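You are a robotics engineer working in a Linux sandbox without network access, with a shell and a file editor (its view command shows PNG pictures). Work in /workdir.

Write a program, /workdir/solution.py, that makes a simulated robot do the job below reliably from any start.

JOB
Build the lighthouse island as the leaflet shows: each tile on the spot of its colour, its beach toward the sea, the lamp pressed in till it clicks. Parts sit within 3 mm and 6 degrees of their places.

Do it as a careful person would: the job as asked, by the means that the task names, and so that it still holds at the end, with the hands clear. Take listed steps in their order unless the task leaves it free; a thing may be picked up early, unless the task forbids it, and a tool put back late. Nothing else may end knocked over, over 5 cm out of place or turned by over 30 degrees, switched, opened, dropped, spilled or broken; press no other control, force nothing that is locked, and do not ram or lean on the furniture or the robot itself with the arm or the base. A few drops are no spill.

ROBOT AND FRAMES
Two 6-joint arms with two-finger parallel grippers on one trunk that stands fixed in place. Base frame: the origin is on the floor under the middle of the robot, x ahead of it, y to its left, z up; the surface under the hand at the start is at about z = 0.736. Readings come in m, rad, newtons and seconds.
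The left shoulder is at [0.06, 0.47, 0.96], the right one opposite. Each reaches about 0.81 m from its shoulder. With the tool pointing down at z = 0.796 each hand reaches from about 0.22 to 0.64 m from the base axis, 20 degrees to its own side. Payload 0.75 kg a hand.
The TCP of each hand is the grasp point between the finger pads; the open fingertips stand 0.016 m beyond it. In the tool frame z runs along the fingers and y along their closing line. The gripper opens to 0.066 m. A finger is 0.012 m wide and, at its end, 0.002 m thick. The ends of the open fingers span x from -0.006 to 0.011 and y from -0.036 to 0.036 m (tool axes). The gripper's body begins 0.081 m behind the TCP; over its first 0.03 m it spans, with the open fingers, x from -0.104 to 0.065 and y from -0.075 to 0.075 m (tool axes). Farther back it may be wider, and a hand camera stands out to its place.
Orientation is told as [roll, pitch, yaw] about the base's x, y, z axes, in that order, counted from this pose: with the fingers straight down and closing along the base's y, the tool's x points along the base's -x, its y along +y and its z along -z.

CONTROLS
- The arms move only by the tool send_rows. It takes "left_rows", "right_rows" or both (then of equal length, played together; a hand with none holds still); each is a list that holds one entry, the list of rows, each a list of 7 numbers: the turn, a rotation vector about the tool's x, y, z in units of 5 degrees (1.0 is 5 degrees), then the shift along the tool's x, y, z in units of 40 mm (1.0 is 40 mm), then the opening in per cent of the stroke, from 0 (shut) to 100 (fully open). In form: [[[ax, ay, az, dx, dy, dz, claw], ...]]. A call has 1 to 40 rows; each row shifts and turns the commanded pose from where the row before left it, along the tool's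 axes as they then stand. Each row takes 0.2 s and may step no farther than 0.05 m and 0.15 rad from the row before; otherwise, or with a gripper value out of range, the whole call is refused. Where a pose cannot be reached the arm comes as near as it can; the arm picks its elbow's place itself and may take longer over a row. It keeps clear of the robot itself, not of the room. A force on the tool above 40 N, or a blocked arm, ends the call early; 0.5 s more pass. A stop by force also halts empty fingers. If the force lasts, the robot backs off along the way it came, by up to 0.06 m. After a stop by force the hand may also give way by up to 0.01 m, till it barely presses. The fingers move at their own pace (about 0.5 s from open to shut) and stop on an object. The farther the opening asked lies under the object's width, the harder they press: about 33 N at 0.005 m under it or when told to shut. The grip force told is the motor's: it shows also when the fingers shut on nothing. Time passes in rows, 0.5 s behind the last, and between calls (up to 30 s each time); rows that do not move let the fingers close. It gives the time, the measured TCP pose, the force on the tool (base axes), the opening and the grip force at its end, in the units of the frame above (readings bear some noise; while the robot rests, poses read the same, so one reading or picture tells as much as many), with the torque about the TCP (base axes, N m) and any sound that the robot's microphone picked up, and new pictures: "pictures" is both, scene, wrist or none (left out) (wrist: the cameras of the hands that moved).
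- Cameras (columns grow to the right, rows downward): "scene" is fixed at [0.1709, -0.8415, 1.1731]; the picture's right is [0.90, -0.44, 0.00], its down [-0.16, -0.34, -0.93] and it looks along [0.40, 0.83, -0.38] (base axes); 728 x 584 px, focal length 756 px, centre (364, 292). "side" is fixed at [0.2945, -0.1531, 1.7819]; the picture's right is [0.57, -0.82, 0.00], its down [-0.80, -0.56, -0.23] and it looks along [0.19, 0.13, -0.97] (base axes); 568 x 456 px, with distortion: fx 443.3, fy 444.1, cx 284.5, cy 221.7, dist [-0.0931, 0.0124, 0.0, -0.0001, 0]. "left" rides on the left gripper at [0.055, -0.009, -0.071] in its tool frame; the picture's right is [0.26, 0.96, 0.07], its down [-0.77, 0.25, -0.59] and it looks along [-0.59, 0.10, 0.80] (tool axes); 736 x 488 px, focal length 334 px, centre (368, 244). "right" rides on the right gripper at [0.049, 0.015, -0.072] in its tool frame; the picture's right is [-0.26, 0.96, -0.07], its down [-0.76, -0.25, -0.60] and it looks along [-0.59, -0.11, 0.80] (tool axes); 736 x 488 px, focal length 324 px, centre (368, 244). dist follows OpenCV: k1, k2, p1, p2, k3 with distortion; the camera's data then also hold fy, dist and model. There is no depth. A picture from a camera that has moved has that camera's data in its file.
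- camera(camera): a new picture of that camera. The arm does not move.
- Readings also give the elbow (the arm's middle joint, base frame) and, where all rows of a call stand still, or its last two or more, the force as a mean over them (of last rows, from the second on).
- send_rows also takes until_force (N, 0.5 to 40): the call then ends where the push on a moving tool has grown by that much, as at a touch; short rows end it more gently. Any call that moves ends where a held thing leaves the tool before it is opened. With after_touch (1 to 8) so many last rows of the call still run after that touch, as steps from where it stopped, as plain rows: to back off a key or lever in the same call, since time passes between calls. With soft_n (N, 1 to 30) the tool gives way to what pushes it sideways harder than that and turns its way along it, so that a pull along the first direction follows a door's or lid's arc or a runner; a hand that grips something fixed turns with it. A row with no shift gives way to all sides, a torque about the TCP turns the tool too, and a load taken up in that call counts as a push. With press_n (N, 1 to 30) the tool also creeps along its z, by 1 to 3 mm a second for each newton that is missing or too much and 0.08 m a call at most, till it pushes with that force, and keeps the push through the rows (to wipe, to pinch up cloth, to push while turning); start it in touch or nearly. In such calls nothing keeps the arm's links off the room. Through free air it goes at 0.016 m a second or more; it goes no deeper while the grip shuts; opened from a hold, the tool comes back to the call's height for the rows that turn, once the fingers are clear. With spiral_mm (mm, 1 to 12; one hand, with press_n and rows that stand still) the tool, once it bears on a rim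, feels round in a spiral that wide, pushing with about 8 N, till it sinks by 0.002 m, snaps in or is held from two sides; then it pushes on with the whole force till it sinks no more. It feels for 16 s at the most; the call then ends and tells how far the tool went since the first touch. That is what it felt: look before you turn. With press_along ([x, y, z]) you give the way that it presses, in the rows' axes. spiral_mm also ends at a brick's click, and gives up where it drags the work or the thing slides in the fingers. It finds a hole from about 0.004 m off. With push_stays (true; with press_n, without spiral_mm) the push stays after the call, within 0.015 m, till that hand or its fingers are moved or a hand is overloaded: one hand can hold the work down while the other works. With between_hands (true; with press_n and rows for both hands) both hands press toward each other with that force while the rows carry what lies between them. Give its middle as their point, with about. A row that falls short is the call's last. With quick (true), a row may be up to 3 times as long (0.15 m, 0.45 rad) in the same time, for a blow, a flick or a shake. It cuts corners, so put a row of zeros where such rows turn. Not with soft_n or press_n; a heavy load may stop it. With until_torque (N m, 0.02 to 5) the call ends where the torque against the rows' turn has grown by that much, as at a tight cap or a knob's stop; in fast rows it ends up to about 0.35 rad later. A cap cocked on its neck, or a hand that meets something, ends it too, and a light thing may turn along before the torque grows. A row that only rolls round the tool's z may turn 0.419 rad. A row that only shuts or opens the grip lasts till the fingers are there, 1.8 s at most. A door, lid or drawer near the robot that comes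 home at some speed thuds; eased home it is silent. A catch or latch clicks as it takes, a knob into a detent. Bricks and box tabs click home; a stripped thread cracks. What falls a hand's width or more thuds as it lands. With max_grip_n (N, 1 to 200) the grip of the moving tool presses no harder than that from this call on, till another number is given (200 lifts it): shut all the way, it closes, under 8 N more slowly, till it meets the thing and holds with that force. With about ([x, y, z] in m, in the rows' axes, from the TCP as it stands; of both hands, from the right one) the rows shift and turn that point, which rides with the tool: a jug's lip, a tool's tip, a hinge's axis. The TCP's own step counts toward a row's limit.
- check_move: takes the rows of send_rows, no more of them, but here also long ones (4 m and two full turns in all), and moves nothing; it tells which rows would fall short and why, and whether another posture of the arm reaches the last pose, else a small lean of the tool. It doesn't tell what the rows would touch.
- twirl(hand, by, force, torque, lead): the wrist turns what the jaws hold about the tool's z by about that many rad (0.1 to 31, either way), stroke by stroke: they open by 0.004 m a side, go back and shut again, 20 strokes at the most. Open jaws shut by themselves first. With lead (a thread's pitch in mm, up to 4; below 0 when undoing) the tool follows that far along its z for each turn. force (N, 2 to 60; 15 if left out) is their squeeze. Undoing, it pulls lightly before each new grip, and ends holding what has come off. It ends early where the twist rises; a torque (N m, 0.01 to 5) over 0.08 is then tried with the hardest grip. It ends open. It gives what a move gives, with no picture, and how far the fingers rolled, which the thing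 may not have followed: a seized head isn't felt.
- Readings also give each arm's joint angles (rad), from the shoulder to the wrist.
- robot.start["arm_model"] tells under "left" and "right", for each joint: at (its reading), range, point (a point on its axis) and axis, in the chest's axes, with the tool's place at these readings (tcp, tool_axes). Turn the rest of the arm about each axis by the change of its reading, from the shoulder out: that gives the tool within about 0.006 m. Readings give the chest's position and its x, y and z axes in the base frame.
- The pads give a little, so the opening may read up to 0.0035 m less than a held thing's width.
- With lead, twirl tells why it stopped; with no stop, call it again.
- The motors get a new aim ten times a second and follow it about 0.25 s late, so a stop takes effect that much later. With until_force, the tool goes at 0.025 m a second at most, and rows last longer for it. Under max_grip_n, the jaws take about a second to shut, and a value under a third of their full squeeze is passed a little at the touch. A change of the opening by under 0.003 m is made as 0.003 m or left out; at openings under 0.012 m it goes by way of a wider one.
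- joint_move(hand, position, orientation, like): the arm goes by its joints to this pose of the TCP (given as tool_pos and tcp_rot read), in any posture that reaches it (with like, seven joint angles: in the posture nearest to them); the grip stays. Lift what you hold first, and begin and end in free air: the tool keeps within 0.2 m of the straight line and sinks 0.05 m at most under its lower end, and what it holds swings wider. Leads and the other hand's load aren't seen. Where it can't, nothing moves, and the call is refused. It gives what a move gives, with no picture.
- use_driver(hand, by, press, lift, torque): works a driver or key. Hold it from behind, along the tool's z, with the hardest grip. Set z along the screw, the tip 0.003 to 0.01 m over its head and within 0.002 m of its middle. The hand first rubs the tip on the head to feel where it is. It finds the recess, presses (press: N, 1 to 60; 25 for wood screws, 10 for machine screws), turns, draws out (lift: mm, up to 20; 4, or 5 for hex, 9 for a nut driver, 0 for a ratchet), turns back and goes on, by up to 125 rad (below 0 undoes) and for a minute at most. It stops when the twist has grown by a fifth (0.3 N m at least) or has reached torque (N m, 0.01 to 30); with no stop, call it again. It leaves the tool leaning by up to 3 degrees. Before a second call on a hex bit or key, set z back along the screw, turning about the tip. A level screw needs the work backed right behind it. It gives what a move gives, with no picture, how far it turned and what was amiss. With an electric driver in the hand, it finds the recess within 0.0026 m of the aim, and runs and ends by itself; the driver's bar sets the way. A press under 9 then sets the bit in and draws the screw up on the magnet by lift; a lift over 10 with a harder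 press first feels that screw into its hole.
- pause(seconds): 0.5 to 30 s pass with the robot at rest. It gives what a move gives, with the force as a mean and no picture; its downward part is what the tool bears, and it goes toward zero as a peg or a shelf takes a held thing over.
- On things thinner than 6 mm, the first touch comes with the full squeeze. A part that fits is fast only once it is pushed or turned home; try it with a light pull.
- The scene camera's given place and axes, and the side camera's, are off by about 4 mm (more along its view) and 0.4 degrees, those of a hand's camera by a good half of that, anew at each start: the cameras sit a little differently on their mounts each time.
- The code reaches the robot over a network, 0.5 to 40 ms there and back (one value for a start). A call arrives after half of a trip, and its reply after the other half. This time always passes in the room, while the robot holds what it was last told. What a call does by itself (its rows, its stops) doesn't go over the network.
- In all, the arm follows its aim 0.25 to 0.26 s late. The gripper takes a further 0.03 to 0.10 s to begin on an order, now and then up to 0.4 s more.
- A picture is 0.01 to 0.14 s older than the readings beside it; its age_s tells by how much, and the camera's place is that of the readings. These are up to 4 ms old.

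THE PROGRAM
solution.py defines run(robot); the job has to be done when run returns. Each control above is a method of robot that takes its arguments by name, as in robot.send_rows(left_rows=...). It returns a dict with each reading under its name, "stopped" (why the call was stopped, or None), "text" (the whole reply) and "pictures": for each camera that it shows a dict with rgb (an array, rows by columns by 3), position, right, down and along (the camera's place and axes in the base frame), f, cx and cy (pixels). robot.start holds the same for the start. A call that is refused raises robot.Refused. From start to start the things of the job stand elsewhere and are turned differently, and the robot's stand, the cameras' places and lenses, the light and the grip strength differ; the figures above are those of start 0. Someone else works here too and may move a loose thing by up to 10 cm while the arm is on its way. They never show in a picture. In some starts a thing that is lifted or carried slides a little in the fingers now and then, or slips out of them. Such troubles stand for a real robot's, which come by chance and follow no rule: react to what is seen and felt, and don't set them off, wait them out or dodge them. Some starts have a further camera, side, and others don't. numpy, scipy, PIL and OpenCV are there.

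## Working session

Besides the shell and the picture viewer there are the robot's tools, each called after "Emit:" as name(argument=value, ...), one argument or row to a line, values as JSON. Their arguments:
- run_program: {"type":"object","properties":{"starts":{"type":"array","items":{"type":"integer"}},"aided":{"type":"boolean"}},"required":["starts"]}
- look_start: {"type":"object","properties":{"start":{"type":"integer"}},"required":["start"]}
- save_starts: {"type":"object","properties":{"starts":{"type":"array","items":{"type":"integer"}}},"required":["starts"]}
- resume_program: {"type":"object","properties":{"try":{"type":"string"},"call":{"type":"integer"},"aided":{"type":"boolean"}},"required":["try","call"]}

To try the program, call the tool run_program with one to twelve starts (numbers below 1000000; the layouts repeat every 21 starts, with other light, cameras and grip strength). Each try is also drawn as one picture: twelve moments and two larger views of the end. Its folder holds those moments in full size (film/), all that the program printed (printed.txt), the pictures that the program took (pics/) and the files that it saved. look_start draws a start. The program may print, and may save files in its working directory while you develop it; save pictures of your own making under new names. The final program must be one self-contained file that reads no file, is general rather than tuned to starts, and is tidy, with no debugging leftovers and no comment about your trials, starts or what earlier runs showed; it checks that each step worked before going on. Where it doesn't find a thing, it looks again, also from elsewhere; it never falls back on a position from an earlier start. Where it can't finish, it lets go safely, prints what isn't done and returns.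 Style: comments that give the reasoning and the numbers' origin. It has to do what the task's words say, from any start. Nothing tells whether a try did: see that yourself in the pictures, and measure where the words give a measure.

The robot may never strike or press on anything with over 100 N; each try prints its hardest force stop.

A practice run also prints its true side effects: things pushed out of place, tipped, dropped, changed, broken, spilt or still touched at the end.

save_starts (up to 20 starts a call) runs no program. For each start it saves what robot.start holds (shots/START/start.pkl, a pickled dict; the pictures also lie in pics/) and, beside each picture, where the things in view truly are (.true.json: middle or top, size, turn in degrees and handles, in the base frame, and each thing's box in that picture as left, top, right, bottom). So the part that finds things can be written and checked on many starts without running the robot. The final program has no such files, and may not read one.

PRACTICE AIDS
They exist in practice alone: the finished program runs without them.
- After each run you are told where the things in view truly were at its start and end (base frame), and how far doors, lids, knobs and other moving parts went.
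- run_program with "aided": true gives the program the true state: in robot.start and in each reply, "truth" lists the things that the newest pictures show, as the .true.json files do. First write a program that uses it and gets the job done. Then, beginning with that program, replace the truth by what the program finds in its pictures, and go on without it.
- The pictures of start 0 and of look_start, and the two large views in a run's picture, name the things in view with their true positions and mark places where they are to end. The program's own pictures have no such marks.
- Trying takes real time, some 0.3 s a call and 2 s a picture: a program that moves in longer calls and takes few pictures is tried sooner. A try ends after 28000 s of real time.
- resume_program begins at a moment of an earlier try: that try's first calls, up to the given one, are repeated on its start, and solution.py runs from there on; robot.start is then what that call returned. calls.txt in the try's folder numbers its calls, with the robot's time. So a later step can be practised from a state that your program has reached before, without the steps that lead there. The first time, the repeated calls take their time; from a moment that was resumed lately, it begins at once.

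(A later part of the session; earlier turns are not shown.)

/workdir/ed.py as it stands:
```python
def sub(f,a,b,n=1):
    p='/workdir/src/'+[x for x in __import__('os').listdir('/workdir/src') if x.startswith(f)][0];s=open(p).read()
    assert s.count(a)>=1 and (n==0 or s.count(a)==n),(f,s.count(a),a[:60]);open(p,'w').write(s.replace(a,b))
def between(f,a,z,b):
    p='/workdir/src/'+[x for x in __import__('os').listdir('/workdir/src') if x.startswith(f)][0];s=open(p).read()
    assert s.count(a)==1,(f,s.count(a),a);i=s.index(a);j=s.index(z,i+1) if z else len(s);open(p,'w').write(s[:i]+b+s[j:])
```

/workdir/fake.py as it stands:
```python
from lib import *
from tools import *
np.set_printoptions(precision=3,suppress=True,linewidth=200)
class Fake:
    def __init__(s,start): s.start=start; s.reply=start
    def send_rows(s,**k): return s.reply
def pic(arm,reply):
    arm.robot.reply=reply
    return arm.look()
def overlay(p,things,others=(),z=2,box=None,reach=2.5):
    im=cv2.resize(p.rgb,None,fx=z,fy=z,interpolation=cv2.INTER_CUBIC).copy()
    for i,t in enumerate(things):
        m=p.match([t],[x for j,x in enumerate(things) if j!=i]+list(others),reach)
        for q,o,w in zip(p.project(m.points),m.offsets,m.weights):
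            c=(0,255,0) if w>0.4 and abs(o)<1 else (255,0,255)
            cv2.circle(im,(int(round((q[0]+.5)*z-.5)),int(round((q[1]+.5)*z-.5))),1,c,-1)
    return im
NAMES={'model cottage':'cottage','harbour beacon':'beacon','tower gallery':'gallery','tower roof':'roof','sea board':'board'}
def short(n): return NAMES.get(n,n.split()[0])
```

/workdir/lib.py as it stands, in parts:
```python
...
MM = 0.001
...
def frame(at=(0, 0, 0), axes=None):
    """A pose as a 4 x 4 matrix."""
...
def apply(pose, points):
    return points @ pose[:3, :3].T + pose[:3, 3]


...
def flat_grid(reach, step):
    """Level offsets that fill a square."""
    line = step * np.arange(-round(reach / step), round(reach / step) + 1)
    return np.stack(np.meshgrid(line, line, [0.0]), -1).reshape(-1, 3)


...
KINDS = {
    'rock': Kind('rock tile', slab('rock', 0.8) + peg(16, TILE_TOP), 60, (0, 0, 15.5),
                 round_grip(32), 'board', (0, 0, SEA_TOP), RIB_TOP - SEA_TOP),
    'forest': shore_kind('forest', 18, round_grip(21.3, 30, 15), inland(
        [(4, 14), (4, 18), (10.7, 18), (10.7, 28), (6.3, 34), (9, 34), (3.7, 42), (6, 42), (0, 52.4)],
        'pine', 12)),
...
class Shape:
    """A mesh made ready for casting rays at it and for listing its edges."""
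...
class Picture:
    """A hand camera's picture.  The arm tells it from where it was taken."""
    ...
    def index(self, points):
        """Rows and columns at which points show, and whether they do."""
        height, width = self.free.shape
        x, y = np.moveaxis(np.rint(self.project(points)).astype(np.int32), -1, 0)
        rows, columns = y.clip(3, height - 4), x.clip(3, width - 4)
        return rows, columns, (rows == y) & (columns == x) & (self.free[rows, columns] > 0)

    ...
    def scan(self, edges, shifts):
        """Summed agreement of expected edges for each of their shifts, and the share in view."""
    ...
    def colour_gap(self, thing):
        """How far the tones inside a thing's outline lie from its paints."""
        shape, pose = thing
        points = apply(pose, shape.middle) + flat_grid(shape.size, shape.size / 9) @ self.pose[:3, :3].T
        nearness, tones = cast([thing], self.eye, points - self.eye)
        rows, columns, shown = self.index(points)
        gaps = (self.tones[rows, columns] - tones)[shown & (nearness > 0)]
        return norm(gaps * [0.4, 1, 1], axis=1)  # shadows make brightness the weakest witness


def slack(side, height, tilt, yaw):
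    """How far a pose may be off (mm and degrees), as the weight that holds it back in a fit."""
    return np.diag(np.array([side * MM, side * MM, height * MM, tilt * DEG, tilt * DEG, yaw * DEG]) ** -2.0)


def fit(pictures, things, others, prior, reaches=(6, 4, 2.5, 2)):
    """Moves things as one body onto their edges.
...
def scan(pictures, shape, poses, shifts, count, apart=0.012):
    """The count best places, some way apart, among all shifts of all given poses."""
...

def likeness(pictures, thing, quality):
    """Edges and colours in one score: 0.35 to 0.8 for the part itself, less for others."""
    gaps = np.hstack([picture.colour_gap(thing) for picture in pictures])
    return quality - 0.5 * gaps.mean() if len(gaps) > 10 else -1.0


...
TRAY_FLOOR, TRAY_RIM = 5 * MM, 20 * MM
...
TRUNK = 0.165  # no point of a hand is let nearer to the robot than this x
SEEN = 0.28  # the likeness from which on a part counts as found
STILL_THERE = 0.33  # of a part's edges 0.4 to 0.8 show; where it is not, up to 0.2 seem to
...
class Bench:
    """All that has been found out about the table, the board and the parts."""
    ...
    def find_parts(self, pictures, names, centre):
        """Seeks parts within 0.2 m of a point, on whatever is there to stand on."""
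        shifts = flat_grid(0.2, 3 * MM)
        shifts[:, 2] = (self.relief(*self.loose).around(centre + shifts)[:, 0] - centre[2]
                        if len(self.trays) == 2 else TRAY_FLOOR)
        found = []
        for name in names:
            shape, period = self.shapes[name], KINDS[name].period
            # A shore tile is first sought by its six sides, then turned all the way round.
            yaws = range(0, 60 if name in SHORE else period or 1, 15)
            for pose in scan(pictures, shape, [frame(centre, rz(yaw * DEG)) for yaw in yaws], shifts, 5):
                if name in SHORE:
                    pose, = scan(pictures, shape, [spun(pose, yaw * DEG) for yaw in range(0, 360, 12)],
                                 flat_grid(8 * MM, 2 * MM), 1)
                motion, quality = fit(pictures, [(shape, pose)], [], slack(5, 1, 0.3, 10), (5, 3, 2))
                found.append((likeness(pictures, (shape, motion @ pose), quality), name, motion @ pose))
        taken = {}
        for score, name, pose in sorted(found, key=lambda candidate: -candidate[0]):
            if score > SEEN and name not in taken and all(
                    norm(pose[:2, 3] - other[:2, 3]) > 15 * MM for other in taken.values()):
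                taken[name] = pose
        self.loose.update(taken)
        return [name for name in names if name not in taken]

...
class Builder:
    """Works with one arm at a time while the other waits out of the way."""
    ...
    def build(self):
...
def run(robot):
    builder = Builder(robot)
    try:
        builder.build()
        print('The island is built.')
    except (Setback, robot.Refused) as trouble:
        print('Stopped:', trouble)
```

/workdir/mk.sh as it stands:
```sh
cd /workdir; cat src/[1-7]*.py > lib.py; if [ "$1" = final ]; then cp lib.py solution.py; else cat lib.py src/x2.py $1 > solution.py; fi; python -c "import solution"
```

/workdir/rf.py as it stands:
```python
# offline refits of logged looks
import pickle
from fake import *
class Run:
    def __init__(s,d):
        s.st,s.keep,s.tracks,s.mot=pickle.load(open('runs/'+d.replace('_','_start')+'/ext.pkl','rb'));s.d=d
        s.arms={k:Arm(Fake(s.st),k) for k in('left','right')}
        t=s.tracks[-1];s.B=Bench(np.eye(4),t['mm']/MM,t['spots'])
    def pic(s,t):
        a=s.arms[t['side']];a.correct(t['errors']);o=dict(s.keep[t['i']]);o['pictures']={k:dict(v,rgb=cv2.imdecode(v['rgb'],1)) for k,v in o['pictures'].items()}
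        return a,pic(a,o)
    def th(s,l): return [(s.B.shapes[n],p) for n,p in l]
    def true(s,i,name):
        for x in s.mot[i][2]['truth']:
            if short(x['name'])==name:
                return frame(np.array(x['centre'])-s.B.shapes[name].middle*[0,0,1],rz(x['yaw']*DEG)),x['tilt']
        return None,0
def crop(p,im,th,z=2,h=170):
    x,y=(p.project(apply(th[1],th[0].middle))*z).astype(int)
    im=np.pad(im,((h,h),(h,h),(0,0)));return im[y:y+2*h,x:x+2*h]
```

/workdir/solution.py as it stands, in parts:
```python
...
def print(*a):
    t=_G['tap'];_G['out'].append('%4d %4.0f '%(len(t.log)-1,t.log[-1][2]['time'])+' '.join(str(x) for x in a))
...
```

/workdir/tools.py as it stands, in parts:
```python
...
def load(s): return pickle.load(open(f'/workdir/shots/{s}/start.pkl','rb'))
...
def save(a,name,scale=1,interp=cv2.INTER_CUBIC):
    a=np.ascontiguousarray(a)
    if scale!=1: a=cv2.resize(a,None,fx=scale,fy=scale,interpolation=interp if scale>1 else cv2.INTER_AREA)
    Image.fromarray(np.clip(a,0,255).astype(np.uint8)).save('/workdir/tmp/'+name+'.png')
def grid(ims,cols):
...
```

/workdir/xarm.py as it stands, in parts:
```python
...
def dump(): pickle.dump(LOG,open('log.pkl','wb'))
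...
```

Emit:
run_program(
  starts=[0,1,2,3,4,5,6,7],
  aided=true,
)

```text
start 0: the program ran to its end; ended at 211 s after 77 calls; force stops 0; side effects: isle rock is still touched; picture: runs/012_start0/film.png
truly, at the start (base frame, m): sea board middle [0.535, -0.037, 0.745], turned -4.0 degrees; rock tile middle [0.485, 0.155, 0.752], turned 120.0 degrees; harbour tile middle [0.596, 0.237, 0.753], turned 148.0 degrees; field tile middle [0.598, 0.128, 0.759], turned -92.0 degrees; forest tile middle [0.413, 0.317, 0.765], turned -103.0 degrees; crag tile middle [0.401, 0.247, 0.76], turned 112.0 degrees; heath tile middle [0.527, 0.31, 0.759], turned 37.0 degrees; garden tile middle [0.396, 0.159, 0.753], turned -153.0 degrees; model cottage middle [0.509, 0.245, 0.756], turned -59.0 degrees; harbour beacon middle [0.582, 0.327, 0.76], turned 15.0 degrees; wide tower storey middle [0.602, -0.423, 0.767], turned -14.0 degrees; red tower storey middle [0.573, -0.266, 0.766], turned -87.0 degrees; slim tower storey middle [0.55, -0.361, 0.764], turned 68.0 degrees; tower gallery middle [0.506, -0.418, 0.752], turned -99.0 degrees; lantern glass middle [0.491, -0.342, 0.756], turned 32.0 degrees; tower roof middle [0.476, -0.298, 0.758], turned -43.0 degrees
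truly, at the end (base frame, m): sea board middle [0.307, 0.009, 0.745], turned -3.0 degrees; rock tile middle [0.304, 0.008, 0.776], turned -122.0 degrees; harbour tile middle [0.596, 0.237, 0.753], turned 148.0 degrees; field tile middle [0.598, 0.128, 0.759], turned -92.0 degrees; forest tile middle [0.413, 0.317, 0.765], turned -103.0 degrees; crag tile middle [0.401, 0.247, 0.76], turned 112.0 degrees; heath tile middle [0.527, 0.31, 0.759], turned 37.0 degrees; garden tile middle [0.396, 0.159, 0.753], turned -153.0 degrees; model cottage middle [0.509, 0.245, 0.756], turned -59.0 degrees; harbour beacon middle [0.582, 0.327, 0.76], turned 15.0 degrees; wide tower storey middle [0.602, -0.423, 0.767], turned -14.0 degrees; red tower storey middle [0.573, -0.266, 0.766], turned -87.0 degrees; slim tower storey middle [0.55, -0.361, 0.764], turned 68.0 degrees; tower gallery middle [0.506, -0.418, 0.752], turned -99.0 degrees; lantern glass middle [0.491, -0.342, 0.756], turned 32.0 degrees; tower roof middle [0.476, -0.298, 0.758], turned -43.0 degrees
  77  211 CRASH Traceback (most recent call last):
  File "solution.py", line 1647, in run
    try: _run(t)
         ~~~~^^^
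  File "solution.py", line 1580, in run
    builder.build()
    ~~~~~~~~~~~~~^^
  File "solution.py", line 1623, in g
    r=f(s,*a,**k)
  File "solution.py", line 1573, in bui

start 1: the program ran to its end; ended at 245 s after 96 calls; force stops 0; side effects: isle rock is still touched; picture: runs/012_start1/film.png
truly, at the start (base frame, m): sea board middle [0.586, -0.032, 0.748], turned 83.0 degrees; rock tile middle [0.639, 0.178, 0.756], turned -18.0 degrees; harbour tile middle [0.633, 0.28, 0.757], turned -160.0 degrees; field tile middle [0.46, 0.269, 0.763], turned -52.0 degrees; forest tile middle [0.537, 0.18, 0.77], turned -76.0 degrees; crag tile middle [0.515, 0.378, 0.764], turned -122.0 degrees; heath tile middle [0.432, 0.192, 0.763], turned 113.0 degrees; garden tile middle [0.424, 0.365, 0.756], turned 166.0 degrees; model cottage middle [0.517, 0.287, 0.76], turned -37.0 degrees; harbour beacon middle [0.63, 0.356, 0.764], turned 136.0 degrees; wide tower storey middle [0.632, -0.425, 0.771], turned -120.0 degrees; red tower storey middle [0.498, -0.274, 0.77], turned 81.0 degrees; slim tower storey middle [0.639, -0.325, 0.768], turned -58.0 degrees; tower gallery middle [0.552, -0.422, 0.756], turned -140.0 degrees; lantern glass middle [0.541, -0.331, 0.76], turned 159.0 degrees; tower roof middle [0.603, -0.258, 0.762], turned -130.0 degrees
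truly, at the end (base frame, m): sea board middle [0.315, 0.025, 0.748], turned 81.0 degrees; rock tile middle [0.321, 0.023, 0.788], turned 21.0 degrees; harbour tile middle [0.633, 0.28, 0.757], turned -160.0 degrees; field tile middle [0.46, 0.269, 0.763], turned -52.0 degrees; forest tile middle [0.537, 0.18, 0.77], turned -76.0 degrees; crag tile middle [0.515, 0.378, 0.764], turned -122.0 degrees; heath tile middle [0.432, 0.192, 0.763], turned 113.0 degrees; garden tile middle [0.424, 0.365, 0.756], turned 166.0 degrees; model cottage middle [0.517, 0.287, 0.76], turned -37.0 degrees; harbour beacon middle [0.63, 0.356, 0.764], turned 136.0 degrees; wide tower storey middle [0.632, -0.425, 0.771], turned -120.0 degrees; red tower storey middle [0.498, -0.274, 0.77], turned 81.0 degrees; slim tower storey middle [0.639, -0.325, 0.768], turned -58.0 degrees; tower gallery middle [0.552, -0.422, 0.756], turned -140.0 degrees; lantern glass middle [0.541, -0.331, 0.76], turned 159.0 degrees; tower roof middle [0.603, -0.258, 0.762], turned -130.0 degrees
  96  245 CRASH Traceback (most recent call last):
  File "solution.py", line 1647, in run
    try: _run(t)
         ~~~~^^^
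  File "solution.py", line 1580, in run
    builder.build()
    ~~~~~~~~~~~~~^^
  File "solution.py", line 1623, in g
    r=f(s,*a,**k)
  File "solution.py", line 1573, in bui

start 2: the program ran to its end; ended at 226 s after 86 calls; force stops 0; side effects: isle rock is still touched; picture: runs/012_start2/film.png
truly, at the start (base frame, m): sea board middle [0.538, -0.034, 0.753], turned -107.0 degrees; rock tile middle [0.454, 0.195, 0.761], turned 95.0 degrees; harbour tile middle [0.572, 0.387, 0.763], turned -31.0 degrees; field tile middle [0.638, 0.178, 0.769], turned 99.0 degrees; forest tile middle [0.568, 0.173, 0.776], turned -17.0 degrees; crag tile middle [0.465, 0.396, 0.77], turned -33.0 degrees; heath tile middle [0.477, 0.298, 0.769], turned -134.0 degrees; garden tile middle [0.682, 0.268, 0.762], turned -4.0 degrees; model cottage middle [0.549, 0.279, 0.765], turned -75.0 degrees; harbour beacon middle [0.647, 0.367, 0.77], turned -112.0 degrees; wide tower storey middle [0.566, -0.269, 0.777], turned -116.0 degrees; red tower storey middle [0.583, -0.36, 0.775], turned 84.0 degrees; slim tower storey middle [0.499, -0.248, 0.773], turned -36.0 degrees; tower gallery middle [0.508, -0.438, 0.76], turned 73.0 degrees; lantern glass middle [0.49, -0.369, 0.765], turned 40.0 degrees; tower roof middle [0.575, -0.424, 0.767], turned -35.0 degrees
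truly, at the end (base frame, m): sea board middle [0.342, 0.018, 0.753], turned -110.0 degrees; rock tile middle [0.342, 0.017, 0.786], turned 10.0 degrees; harbour tile middle [0.572, 0.387, 0.763], turned -31.0 degrees; field tile middle [0.638, 0.178, 0.769], turned 99.0 degrees; forest tile middle [0.568, 0.173, 0.776], turned -17.0 degrees; crag tile middle [0.465, 0.396, 0.77], turned -33.0 degrees; heath tile middle [0.477, 0.298, 0.769], turned -134.0 degrees; garden tile middle [0.682, 0.268, 0.762], turned -4.0 degrees; model cottage middle [0.549, 0.279, 0.765], turned -75.0 degrees; harbour beacon middle [0.647, 0.367, 0.77], turned -112.0 degrees; wide tower storey middle [0.566, -0.269, 0.777], turned -116.0 degrees; red tower storey middle [0.583, -0.36, 0.775], turned 84.0 degrees; slim tower storey middle [0.499, -0.248, 0.773], turned -36.0 degrees; tower gallery middle [0.508, -0.438, 0.76], turned 73.0 degrees; lantern glass middle [0.49, -0.369, 0.765], turned 40.0 degrees; tower roof middle [0.575, -0.424, 0.767], turned -35.0 degrees
  86  226 CRASH Traceback (most recent call last):
  File "solution.py", line 1647, in run
    try: _run(t)
         ~~~~^^^
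  File "solution.py", line 1580, in run
    builder.build()
    ~~~~~~~~~~~~~^^
  File "solution.py", line 1623, in g
    r=f(s,*a,**k)
  File "solution.py", line 1573, in bui

start 3: the program ran to its end; ended at 214 s after 78 calls; force stops 0; side effects: isle rock is still touched; picture: runs/012_start3/film.png
truly, at the start (base frame, m): sea board middle [0.55, -0.002, 0.74], turned -173.0 degrees; rock tile middle [0.546, 0.254, 0.747], turned 69.0 degrees; harbour tile middle [0.631, 0.222, 0.749], turned 32.0 degrees; field tile middle [0.488, 0.217, 0.755], turned -51.0 degrees; forest tile middle [0.522, 0.416, 0.761], turned 96.0 degrees; crag tile middle [0.635, 0.339, 0.755], turned -125.0 degrees; heath tile middle [0.443, 0.337, 0.755], turned 100.0 degrees; garden tile middle [0.437, 0.408, 0.748], turned 42.0 degrees; model cottage middle [0.563, 0.31, 0.752], turned 3.0 degrees; harbour beacon middle [0.629, 0.388, 0.755], turned 42.0 degrees; wide tower storey middle [0.679, -0.175, 0.762], turned 27.0 degrees; red tower storey middle [0.552, -0.175, 0.761], turned 125.0 degrees; slim tower storey middle [0.683, -0.28, 0.759], turned 111.0 degrees; tower gallery middle [0.58, -0.392, 0.747], turned 75.0 degrees; lantern glass middle [0.548, -0.288, 0.751], turned 39.0 degrees; tower roof middle [0.682, -0.352, 0.753], turned 64.0 degrees
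truly, at the end (base frame, m): sea board middle [0.331, 0.022, 0.74], turned -172.0 degrees; rock tile middle [0.327, 0.022, 0.77], turned 8.0 degrees; harbour tile middle [0.631, 0.222, 0.749], turned 32.0 degrees; field tile middle [0.488, 0.217, 0.755], turned -51.0 degrees; forest tile middle [0.522, 0.416, 0.761], turned 96.0 degrees; crag tile middle [0.635, 0.339, 0.755], turned -125.0 degrees; heath tile middle [0.443, 0.337, 0.755], turned 100.0 degrees; garden tile middle [0.437, 0.408, 0.748], turned 42.0 degrees; model cottage middle [0.563, 0.31, 0.752], turned 3.0 degrees; harbour beacon middle [0.629, 0.388, 0.755], turned 42.0 degrees; wide tower storey middle [0.679, -0.175, 0.762], turned 27.0 degrees; red tower storey middle [0.552, -0.175, 0.761], turned 125.0 degrees; slim tower storey middle [0.683, -0.28, 0.759], turned 111.0 degrees; tower gallery middle [0.58, -0.392, 0.747], turned 75.0 degrees; lantern glass middle [0.548, -0.288, 0.751], turned 39.0 degrees; tower roof middle [0.682, -0.352, 0.753], turned 64.0 degrees
  78  214 CRASH Traceback (most recent call last):
  File "solution.py", line 1647, in run
    try: _run(t)
         ~~~~^^^
  File "solution.py", line 1580, in run
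    builder.build()
    ~~~~~~~~~~~~~^^
  File "solution.py", line 1623, in g
    r=f(s,*a,**k)
  File "solution.py", line 1573, in bui

start 4: the program ran to its end; ended at 230 s after 84 calls; force stops 0; side effects: isle rock is still touched; picture: runs/012_start4/film.png
truly, at the start (base frame, m): sea board middle [0.47, 0.045, 0.743], turned -174.0 degrees; rock tile middle [0.615, 0.257, 0.751], turned 96.0 degrees; harbour tile middle [0.508, 0.417, 0.753], turned 133.0 degrees; field tile middle [0.598, 0.345, 0.759], turned 124.0 degrees; forest tile middle [0.514, 0.234, 0.766], turned 143.0 degrees; crag tile middle [0.399, 0.318, 0.759], turned -154.0 degrees; heath tile middle [0.406, 0.409, 0.759], turned -141.0 degrees; garden tile middle [0.434, 0.252, 0.752], turned 3.0 degrees; model cottage middle [0.508, 0.363, 0.755], turned 19.0 degrees; harbour beacon middle [0.594, 0.433, 0.759], turned 167.0 degrees; wide tower storey middle [0.626, -0.171, 0.767], turned -85.0 degrees; red tower storey middle [0.536, -0.18, 0.765], turned 135.0 degrees; slim tower storey middle [0.657, -0.232, 0.763], turned 49.0 degrees; tower gallery middle [0.549, -0.339, 0.75], turned 52.0 degrees; lantern glass middle [0.529, -0.265, 0.755], turned -23.0 degrees; tower roof middle [0.646, -0.346, 0.756], turned 93.0 degrees
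truly, at the end (base frame, m): sea board middle [0.319, 0.035, 0.743], turned -172.0 degrees; rock tile middle [0.317, 0.034, 0.775], turned 127.0 degrees; harbour tile middle [0.508, 0.417, 0.753], turned 133.0 degrees; field tile middle [0.598, 0.345, 0.759], turned 124.0 degrees; forest tile middle [0.514, 0.234, 0.766], turned 143.0 degrees; crag tile middle [0.399, 0.318, 0.759], turned -154.0 degrees; heath tile middle [0.406, 0.409, 0.759], turned -141.0 degrees; garden tile middle [0.434, 0.252, 0.752], turned 3.0 degrees; model cottage middle [0.508, 0.363, 0.755], turned 19.0 degrees; harbour beacon middle [0.594, 0.433, 0.759], turned 167.0 degrees; wide tower storey middle [0.626, -0.171, 0.767], turned -85.0 degrees; red tower storey middle [0.536, -0.18, 0.765], turned 135.0 degrees; slim tower storey middle [0.657, -0.232, 0.763], turned 49.0 degrees; tower gallery middle [0.549, -0.339, 0.75], turned 52.0 degrees; lantern glass middle [0.529, -0.265, 0.755], turned -23.0 degrees; tower roof middle [0.646, -0.346, 0.756], turned 93.0 degrees
  84  230 CRASH Traceback (most recent call last):
  File "solution.py", line 1647, in run
    try: _run(t)
         ~~~~^^^
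  File "solution.py", line 1580, in run
    builder.build()
    ~~~~~~~~~~~~~^^
  File "solution.py", line 1623, in g
    r=f(s,*a,**k)
  File "solution.py", line 1573, in bui

start 5: the program ran to its end; ended at 105 s after 40 calls; force stops 0; side effects: none; picture: runs/012_start5/film.png
truly, at the start (base frame, m): sea board middle [0.557, -0.021, 0.743], turned -86.0 degrees; rock tile middle [0.626, 0.198, 0.75], turned -114.0 degrees; harbour tile middle [0.443, 0.235, 0.752], turned 133.0 degrees; field tile middle [0.414, 0.32, 0.758], turned -37.0 degrees; forest tile middle [0.482, 0.368, 0.764], turned -117.0 degrees; crag tile middle [0.531, 0.191, 0.758], turned 77.0 degrees; heath tile middle [0.61, 0.285, 0.758], turned -117.0 degrees; garden tile middle [0.445, 0.167, 0.751], turned -107.0 degrees; model cottage middle [0.524, 0.257, 0.754], turned 110.0 degrees; harbour beacon middle [0.568, 0.347, 0.758], turned 160.0 degrees; wide tower storey middle [0.676, -0.39, 0.766], turned -105.0 degrees; red tower storey middle [0.624, -0.24, 0.764], turned 0.0 degrees; slim tower storey middle [0.619, -0.323, 0.762], turned -120.0 degrees; tower gallery middle [0.584, -0.418, 0.75], turned -86.0 degrees; lantern glass middle [0.536, -0.326, 0.754], turned 60.0 degrees; tower roof middle [0.527, -0.252, 0.756], turned 5.0 degrees
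truly, at the end (base frame, m): sea board middle [0.557, -0.021, 0.743], turned -86.0 degrees; rock tile middle [0.626, 0.198, 0.75], turned -114.0 degrees; harbour tile middle [0.443, 0.235, 0.752], turned 133.0 degrees; field tile middle [0.414, 0.32, 0.758], turned -37.0 degrees; forest tile middle [0.482, 0.368, 0.764], turned -117.0 degrees; crag tile middle [0.531, 0.191, 0.758], turned 77.0 degrees; heath tile middle [0.61, 0.285, 0.758], turned -117.0 degrees; garden tile middle [0.445, 0.167, 0.751], turned -107.0 degrees; model cottage middle [0.524, 0.257, 0.754], turned 110.0 degrees; harbour beacon middle [0.568, 0.347, 0.758], turned 160.0 degrees; wide tower storey middle [0.676, -0.39, 0.766], turned -105.0 degrees; red tower storey middle [0.624, -0.24, 0.764], turned 0.0 degrees; slim tower storey middle [0.619, -0.323, 0.762], turned -120.0 degrees; tower gallery middle [0.584, -0.418, 0.75], turned -86.0 degrees; lantern glass middle [0.536, -0.326, 0.754], turned 60.0 degrees; tower roof middle [0.527, -0.252, 0.756], turned 5.0 degrees
  40  105 Stopped: not to be seen: lamp

start 6: the program ran to its end; ended at 226 s after 86 calls; force stops 0; side effects: isle rock is still touched; picture: runs/012_start6/film.png
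truly, at the start (base frame, m): sea board middle [0.554, 0.004, 0.751], turned -3.0 degrees; rock tile middle [0.475, 0.363, 0.758], turned 150.0 degrees; harbour tile middle [0.451, 0.262, 0.76], turned -104.0 degrees; field tile middle [0.565, 0.363, 0.766], turned 47.0 degrees; forest tile middle [0.627, 0.194, 0.772], turned 170.0 degrees; crag tile middle [0.617, 0.284, 0.766], turned -13.0 degrees; heath tile middle [0.458, 0.192, 0.766], turned 179.0 degrees; garden tile middle [0.553, 0.208, 0.759], turned -32.0 degrees; model cottage middle [0.541, 0.262, 0.762], turned 102.0 degrees; harbour beacon middle [0.628, 0.341, 0.766], turned -85.0 degrees; wide tower storey middle [0.62, -0.419, 0.774], turned -147.0 degrees; red tower storey middle [0.582, -0.257, 0.772], turned 175.0 degrees; slim tower storey middle [0.592, -0.35, 0.77], turned 153.0 degrees; tower gallery middle [0.547, -0.434, 0.758], turned 115.0 degrees; lantern glass middle [0.515, -0.323, 0.763], turned -129.0 degrees; tower roof middle [0.483, -0.269, 0.764], turned -144.0 degrees
truly, at the end (base frame, m): sea board middle [0.304, 0.033, 0.751], turned -2.0 degrees; rock tile middle [0.299, 0.032, 0.78], turned -64.0 degrees; harbour tile middle [0.451, 0.262, 0.76], turned -104.0 degrees; field tile middle [0.565, 0.363, 0.766], turned 47.0 degrees; forest tile middle [0.627, 0.194, 0.772], turned 170.0 degrees; crag tile middle [0.617, 0.284, 0.766], turned -13.0 degrees; heath tile middle [0.458, 0.192, 0.766], turned 179.0 degrees; garden tile middle [0.553, 0.208, 0.759], turned -32.0 degrees; model cottage middle [0.541, 0.262, 0.762], turned 102.0 degrees; harbour beacon middle [0.628, 0.341, 0.766], turned -85.0 degrees; wide tower storey middle [0.62, -0.419, 0.774], turned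 -147.0 degrees; red tower storey middle [0.582, -0.257, 0.772], turned 175.0 degrees; slim tower storey middle [0.592, -0.35, 0.77], turned 153.0 degrees; tower gallery middle [0.547, -0.434, 0.758], turned 115.0 degrees; lantern glass middle [0.515, -0.323, 0.763], turned -129.0 degrees; tower roof middle [0.483, -0.269, 0.764], turned -144.0 degrees
  86  226 CRASH Traceback (most recent call last):
  File "solution.py", line 1647, in run
    try: _run(t)
         ~~~~^^^
  File "solution.py", line 1580, in run
    builder.build()
    ~~~~~~~~~~~~~^^
  File "solution.py", line 1623, in g
    r=f(s,*a,**k)
  File "solution.py", line 1573, in bui

start 7: the program ran to its end; ended at 260 s after 91 calls; force stops 0; side effects: isle rock is still touched; picture: runs/012_start7/film.png
truly, at the start (base frame, m): sea board middle [0.505, -0.048, 0.749], turned -91.0 degrees; rock tile middle [0.387, 0.324, 0.756], turned 95.0 degrees; harbour tile middle [0.572, 0.148, 0.758], turned -51.0 degrees; field tile middle [0.581, 0.266, 0.764], turned -172.0 degrees; forest tile middle [0.475, 0.347, 0.771], turned 13.0 degrees; crag tile middle [0.496, 0.13, 0.765], turned -131.0 degrees; heath tile middle [0.391, 0.143, 0.764], turned 41.0 degrees; garden tile middle [0.41, 0.217, 0.757], turned 32.0 degrees; model cottage middle [0.499, 0.221, 0.761], turned 53.0 degrees; harbour beacon middle [0.574, 0.316, 0.765], turned -54.0 degrees; wide tower storey middle [0.592, -0.456, 0.772], turned -101.0 degrees; red tower storey middle [0.644, -0.31, 0.771], turned -76.0 degrees; slim tower storey middle [0.61, -0.374, 0.769], turned 101.0 degrees; tower gallery middle [0.538, -0.401, 0.756], turned -132.0 degrees; lantern glass middle [0.547, -0.348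, 0.761], turned 33.0 degrees; tower roof middle [0.551, -0.29, 0.762], turned 49.0 degrees
truly, at the end (base frame, m): sea board middle [0.31, -0.032, 0.749], turned -89.0 degrees; rock tile middle [0.307, -0.034, 0.775], turned -28.0 degrees; harbour tile middle [0.571, 0.148, 0.758], turned -51.0 degrees; field tile middle [0.58, 0.267, 0.764], turned -173.0 degrees; forest tile middle [0.475, 0.348, 0.771], turned 12.0 degrees; crag tile middle [0.495, 0.131, 0.765], turned -131.0 degrees; heath tile middle [0.39, 0.144, 0.764], turned 41.0 degrees; garden tile middle [0.409, 0.219, 0.757], turned 32.0 degrees; model cottage middle [0.499, 0.223, 0.761], turned 52.0 degrees; harbour beacon middle [0.574, 0.317, 0.765], turned -55.0 degrees; wide tower storey middle [0.592, -0.456, 0.772], turned -101.0 degrees; red tower storey middle [0.644, -0.31, 0.771], turned -76.0 degrees; slim tower storey middle [0.61, -0.374, 0.769], turned 101.0 degrees; tower gallery middle [0.538, -0.401, 0.756], turned -132.0 degrees; lantern glass middle [0.547, -0.348, 0.761], turned 33.0 degrees; tower roof middle [0.551, -0.29, 0.762], turned 49.0 degrees
  91  260 CRASH Traceback (most recent call last):
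  File "solution.py", line 1647, in run
    try: _run(t)
         ~~~~^^^
  File "solution.py", line 1580, in run
    builder.build()
    ~~~~~~~~~~~~~^^
  File "solution.py", line 1623, in g
    r=f(s,*a,**k)
  File "solution.py", line 1573, in bui
```

```bash
cd /workdir && tail -8 runs/012_start0/dbg.txt; cat runs/012_start5/dbg.txt | cut -c1-200; python -c "
import solution,sys;print(sys.version)"; ls runs/012_start5
```

```text
                            ^^^^^^^^^^^^^^^^^^^^^^^^^^^^^^^^^^^^^^^^^^^^^^^^^^^^^^^^^^^^^^^^^^^^^^^^^^^^^^
                            flat_grid(10 * MM, MM) @ axes[:3, :3].T, turns)
                            ^^^^^^^^^^^^^^^^^^^^^^^^^^^^^^^^^^^^^^^^^^^^^^^
  File "solution.py", line 1615, in track
    _G['tracks'].append(dict(i=i,who=who,side=_G['b'].arm.side,pose=picture.pose,things=[(nm[id(s)],p) for s,p in things],others=[(nm[id(s)],p) for s,p in others],prior=prior,m=m,q=q,mm=B.mm,spots=B.spots,errors=_G['b'].arm.errors))
                                                                                                                                   ~~^^^^^^^
KeyError: 140556326928096

  16   35   SEARCH ('wide', 'red', 'slim', 'gallery', 'lamp', 'lantern', 'roof')
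  40  105 Stopped: not to be seen: lamp
3.13.15 (main, Aug  5 2026, 12:25:43) [GCC 15.3.0]
calls.txt
dbg.txt
ext.pkl
film
film.png
pics
printed.txt
solution.py
```

```bash
cd /workdir && export OMP_NUM_THREADS=1 && sed -i "s/others=\[(nm\[id(s)\],p) for s,p in others\]/others=[(nm[id(s)],p) for s,p in others if id(s) in nm]/" src/x2.py && cat > rp.py <<'E'
# replays a logged run's replies through the present code (smoke test / state capture)
import pickle,sys,cv2,numpy as np
class Out(Exception): pass
class Replay:
    class Refused(Exception): pass
    def __init__(s,d,stop=None):
        s.st,s.keep,s.tracks,s.mot=pickle.load(open('/workdir/runs/'+d.replace('_','_start')+'/ext.pkl','rb'));s.i=0;s.stop=stop
        s.start=s.dec(s.st)
    def dec(s,o): return dict(o,pictures={k:dict(v,rgb=cv2.imdecode(v['rgb'],1)) for k,v in (o.get('pictures') or {}).items()})
    def __getattr__(s,n):
        def f(**k):
            s.i+=1
            if k.get('pictures'):
                while s.i<len(s.mot) and s.i not in s.keep: s.i+=1
            elif s.i in s.keep: s.i-=1
            if s.i>=min(len(s.mot),s.stop or 1e9): raise Out()
            return s.dec(s.keep[s.i]) if k.get('pictures') else s.mot[s.i][2]
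        return f
if __name__=='__main__':
    import os,solution;os.makedirs('/workdir/tmp/rp',exist_ok=True);os.chdir('/workdir/tmp/rp')
    solution.run(Replay(sys.argv[1],int(sys.argv[2]) if len(sys.argv)>2 else None))
E
cat > t12.py <<'E'
from fake import *
from rp import *
import lib
D={}
for d in sys.argv[1:]:
    def fp(B,pictures,names,centre):
        for p in pictures: p.__dict__.pop('field',None)
        D[d]=(B.board,B.mm,B.spots,[(p.rgb,p.focal,p.centre,p.pose,p.free) for p in pictures],centre);raise Out()
    Bench.find_parts=fp
    try: Builder(Replay(d)).build()
    except Out: pass
pickle.dump(D,open('tmp/right.pkl','wb'))
E
sh mk.sh; time python t12.py 012_{0,1,2,3,4,5,6,7}
cat > t13.py <<'E'
from fake import *
from rf import crop
D=pickle.load(open('tmp/right.pkl','rb'));ims=[]
np.set_printoptions(precision=2)
for d,(board,mm,spots,P,centre) in D.items():
    pics=[]
    for rgb,f,c,pose,free in P:
        p=Picture(dict(rgb=rgb,f=f,cx=c[0]+.5,cy=c[1]+.5),None,0);p.pose=pose;p.free=free;pics.append(p)
    S=Shape(KINDS['lamp'].mesh,mm/MM);sh=flat_grid(.2,3*MM);sh[:,2]=TRAY_FLOOR;o=[]
    for pose in scan(pics,S,[frame(centre)],sh,5):
        m,q=fit(pics,[(S,pose)],[],slack(5,1,.3,10),(5,3,2));o.append((likeness(pics,(S,m@pose),q),q,m@pose))
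    print(d,[(round(float(a),2),round(float(b),2)) for a,b,c in o])
    th=(S,max(o,key=lambda x:x[0])[2])
    for p in pics: ims.append(crop(p,overlay(p,[th],z=3),th,z=3,h=80) if p.index(th[1][:3,3][None])[2][0] else np.zeros((160,160,3),np.uint8))
save(grid(ims,8),'a')
E
python t13.py
```

```text
012_0 [(0.4, 0.55), (-0.2, 0.12), (-0.18, 0.13), (-0.16, 0.17), (-0.22, 0.11)]
012_1 [(0.39, 0.56), (-0.13, 0.16), (-0.18, 0.11), (-0.16, 0.14), (-0.19, 0.13)]
012_2 [(0.34, 0.45), (-0.32, 0.09), (-0.32, 0.08), (-0.49, 0.09), (-0.33, 0.08)]
012_3 [(0.41, 0.56), (-0.15, 0.19), (-0.19, 0.12), (-0.28, 0.17), (-0.18, 0.1)]
012_4 [(0.35, 0.5), (-0.25, 0.12), (-0.31, 0.07), (-0.34, 0.13), (-0.3, 0.08)]
012_5 [(0.17, 0.33), (-0.13, 0.17), (-0.12, 0.2), (-0.58, 0.0), (-0.21, 0.1)]
012_6 [(0.42, 0.55), (-0.13, 0.13), (-0.13, 0.18), (-0.14, 0.12), (-0.23, 0.11)]
012_7 [(0.35, 0.52), (-0.23, 0.14), (-0.55, 0.06), (-0.37, 0.11), (-0.22, 0.14)]
real	0m55.896s
user	0m54.477s
sys	0m0.770s
```

View /workdir/tmp/a.png

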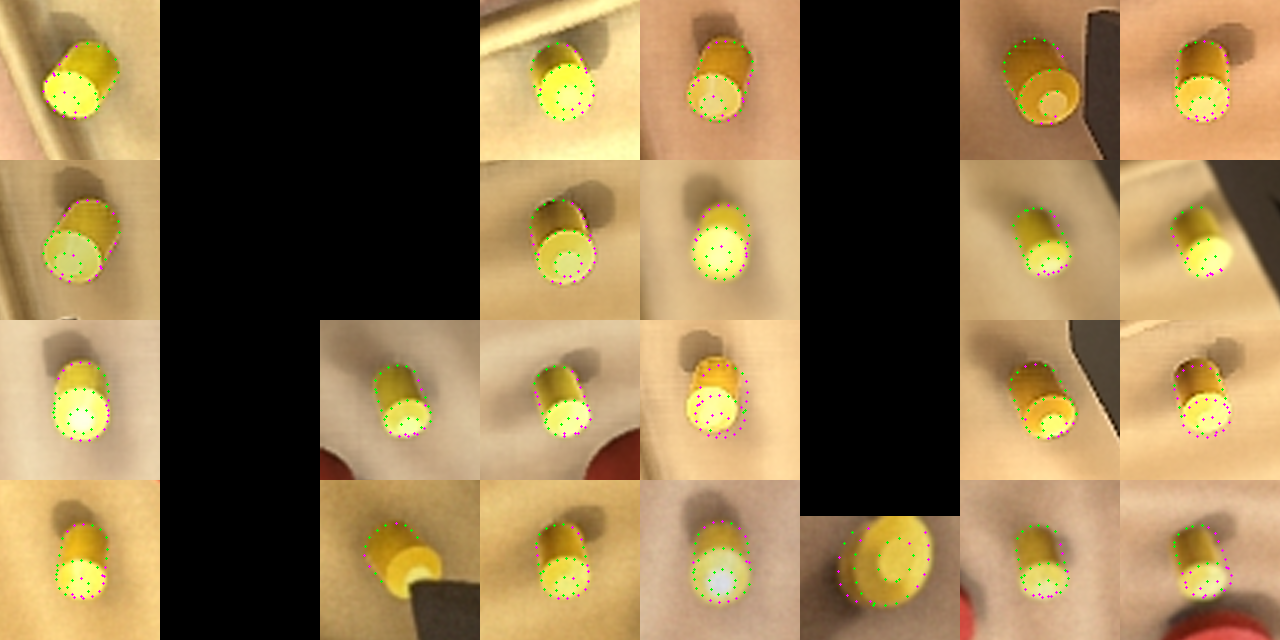

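```bash
cd /workdir && export OMP_NUM_THREADS=1 && python - <<'E'
from ed import *
between('30',"def likeness(",None,'''def likeness(pictures, thing, others):
    """Edges and colours in one score: 0.3 to 0.8 for the part itself, less for anything else."""
    (shape, pose), total, seen = thing, 0.0, 0.0
    for picture in pictures:
        share = picture.index(apply(pose, shape.points))[2].mean()
        if share > 0.3:  # the arm errs differently in each view, so each gets a fit of its own
            motion, quality = fit([picture], [thing], others, slack(1, 1, 0.3, 1), (3, 2))
            total += share * (quality - 0.5 * picture.colour_gap((shape, motion @ pose)))
            seen += share
    return total / (seen + 0.15)


''')
sub('30',"        return norm(gaps * [0.4, 1, 1], axis=1)  # shadows make brightness the weakest witness\n",
"        # Shadows make brightness the weakest witness.\n        return norm(gaps * [0.4, 1, 1], axis=1).mean() if len(gaps) else 1.0\n")
sub('60',"""                motion, quality = fit(pictures, [(shape, pose)], [], slack(5, 1, 0.3, 10), (5, 3, 2))
                found.append((likeness(pictures, (shape, motion @ pose), quality), name, motion @ pose))
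""","""                pose = fit(pictures, [(shape, pose)], [], slack(5, 1, 0.3, 10), (5, 3, 2))[0] @ pose
                found.append((likeness(pictures, (shape, pose), []), name, pose))
""")
sub('60',"SEEN = 0.28","SEEN = 0.22")
import pickle,cv2
log,tracks=pickle.load(open('runs/010_start7/log.pkl','rb'))
for p in log[0][2]['pictures'].values(): p['rgb']=cv2.imencode('.png',p['rgb'])[1]
pickle.dump((log[0][2],{i:o for i,(n,k,o) in enumerate(log) if i and o.get('pictures')},tracks,[(n,k,{a:b for a,b in o.items() if a!='pictures'}) for n,k,o in log]),open('runs/010_start7/ext.pkl','wb'))
E
sh mk.sh; sed -i 's/likeness(pics,(S,m@pose),q)/likeness(pics,(S,m@pose),[])/' t13.py; python t13.py; time python rp.py 010_7 125; tail -32 tmp/rp/dbg.txt | cut -c1-120 | grep -v "^  *[~^F]"
```

```text
012_0 [(0.36, 0.55), (-0.17, 0.12), (-0.17, 0.13), (-0.15, 0.17), (-0.2, 0.11)]
012_1 [(0.41, 0.56), (-0.12, 0.16), (-0.17, 0.11), (-0.14, 0.14), (-0.19, 0.13)]
012_2 [(0.33, 0.45), (-0.29, 0.09), (-0.25, 0.08), (-0.37, 0.09), (-0.27, 0.08)]
012_3 [(0.41, 0.56), (-0.13, 0.19), (-0.17, 0.12), (-0.24, 0.17), (-0.14, 0.1)]
012_4 [(0.36, 0.5), (-0.23, 0.12), (-0.29, 0.07), (-0.33, 0.13), (-0.28, 0.08)]
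012_5 [(0.31, 0.33), (-0.11, 0.17), (-0.07, 0.2), (0.0, 0.0), (-0.18, 0.1)]
012_6 [(0.42, 0.55), (-0.11, 0.13), (-0.12, 0.18), (-0.16, 0.12), (-0.22, 0.11)]
012_7 [(0.39, 0.52), (-0.19, 0.14), (-0.45, 0.06), (-0.35, 0.11), (-0.23, 0.14)]
 130  288 CRASH Traceback (most recent call last):
  File "/workdir/solution.py", line 1654, in run
    try: _run(t)
         ~~~~^^^
  File "/workdir/solution.py", line 1587, in run
    builder.build()
    ~~~~~~~~~~~~~^^
  File "/workdir/solution.py", line 1630, in g
    r=f(s,*a,**k)
  File "/wor
    self.persist(self.place, name)
    if action(name) if name else action():
    r=f(s,*a,**k)
    self.insert(name, plan)
    goal = self.line_up(name, plan, (attempt > 1) * 1.3 * MM * heading(attempt * 144 * DEG))
    arm.poise(mouth, foot, (MM, 6 * MM), 0.6 * MM)
    r=f(s,*a,**k)
    self.nudge(change)
    self.send([np.where((fresh - urged) * change > 0, fresh, urged)], rest=2)
    reply = self.robot.send_rows(**{self.side + '_rows': [rows[i:i + 40]]}, **options)
    o=getattr(s.r,n)(**k);s.log.append((n,k,o))
    if s.i>=min(len(s.mot),s.stop or 1e9): raise Out()
Out

real	0m56.384s
user	0m53.175s
sys	0m2.935s
```

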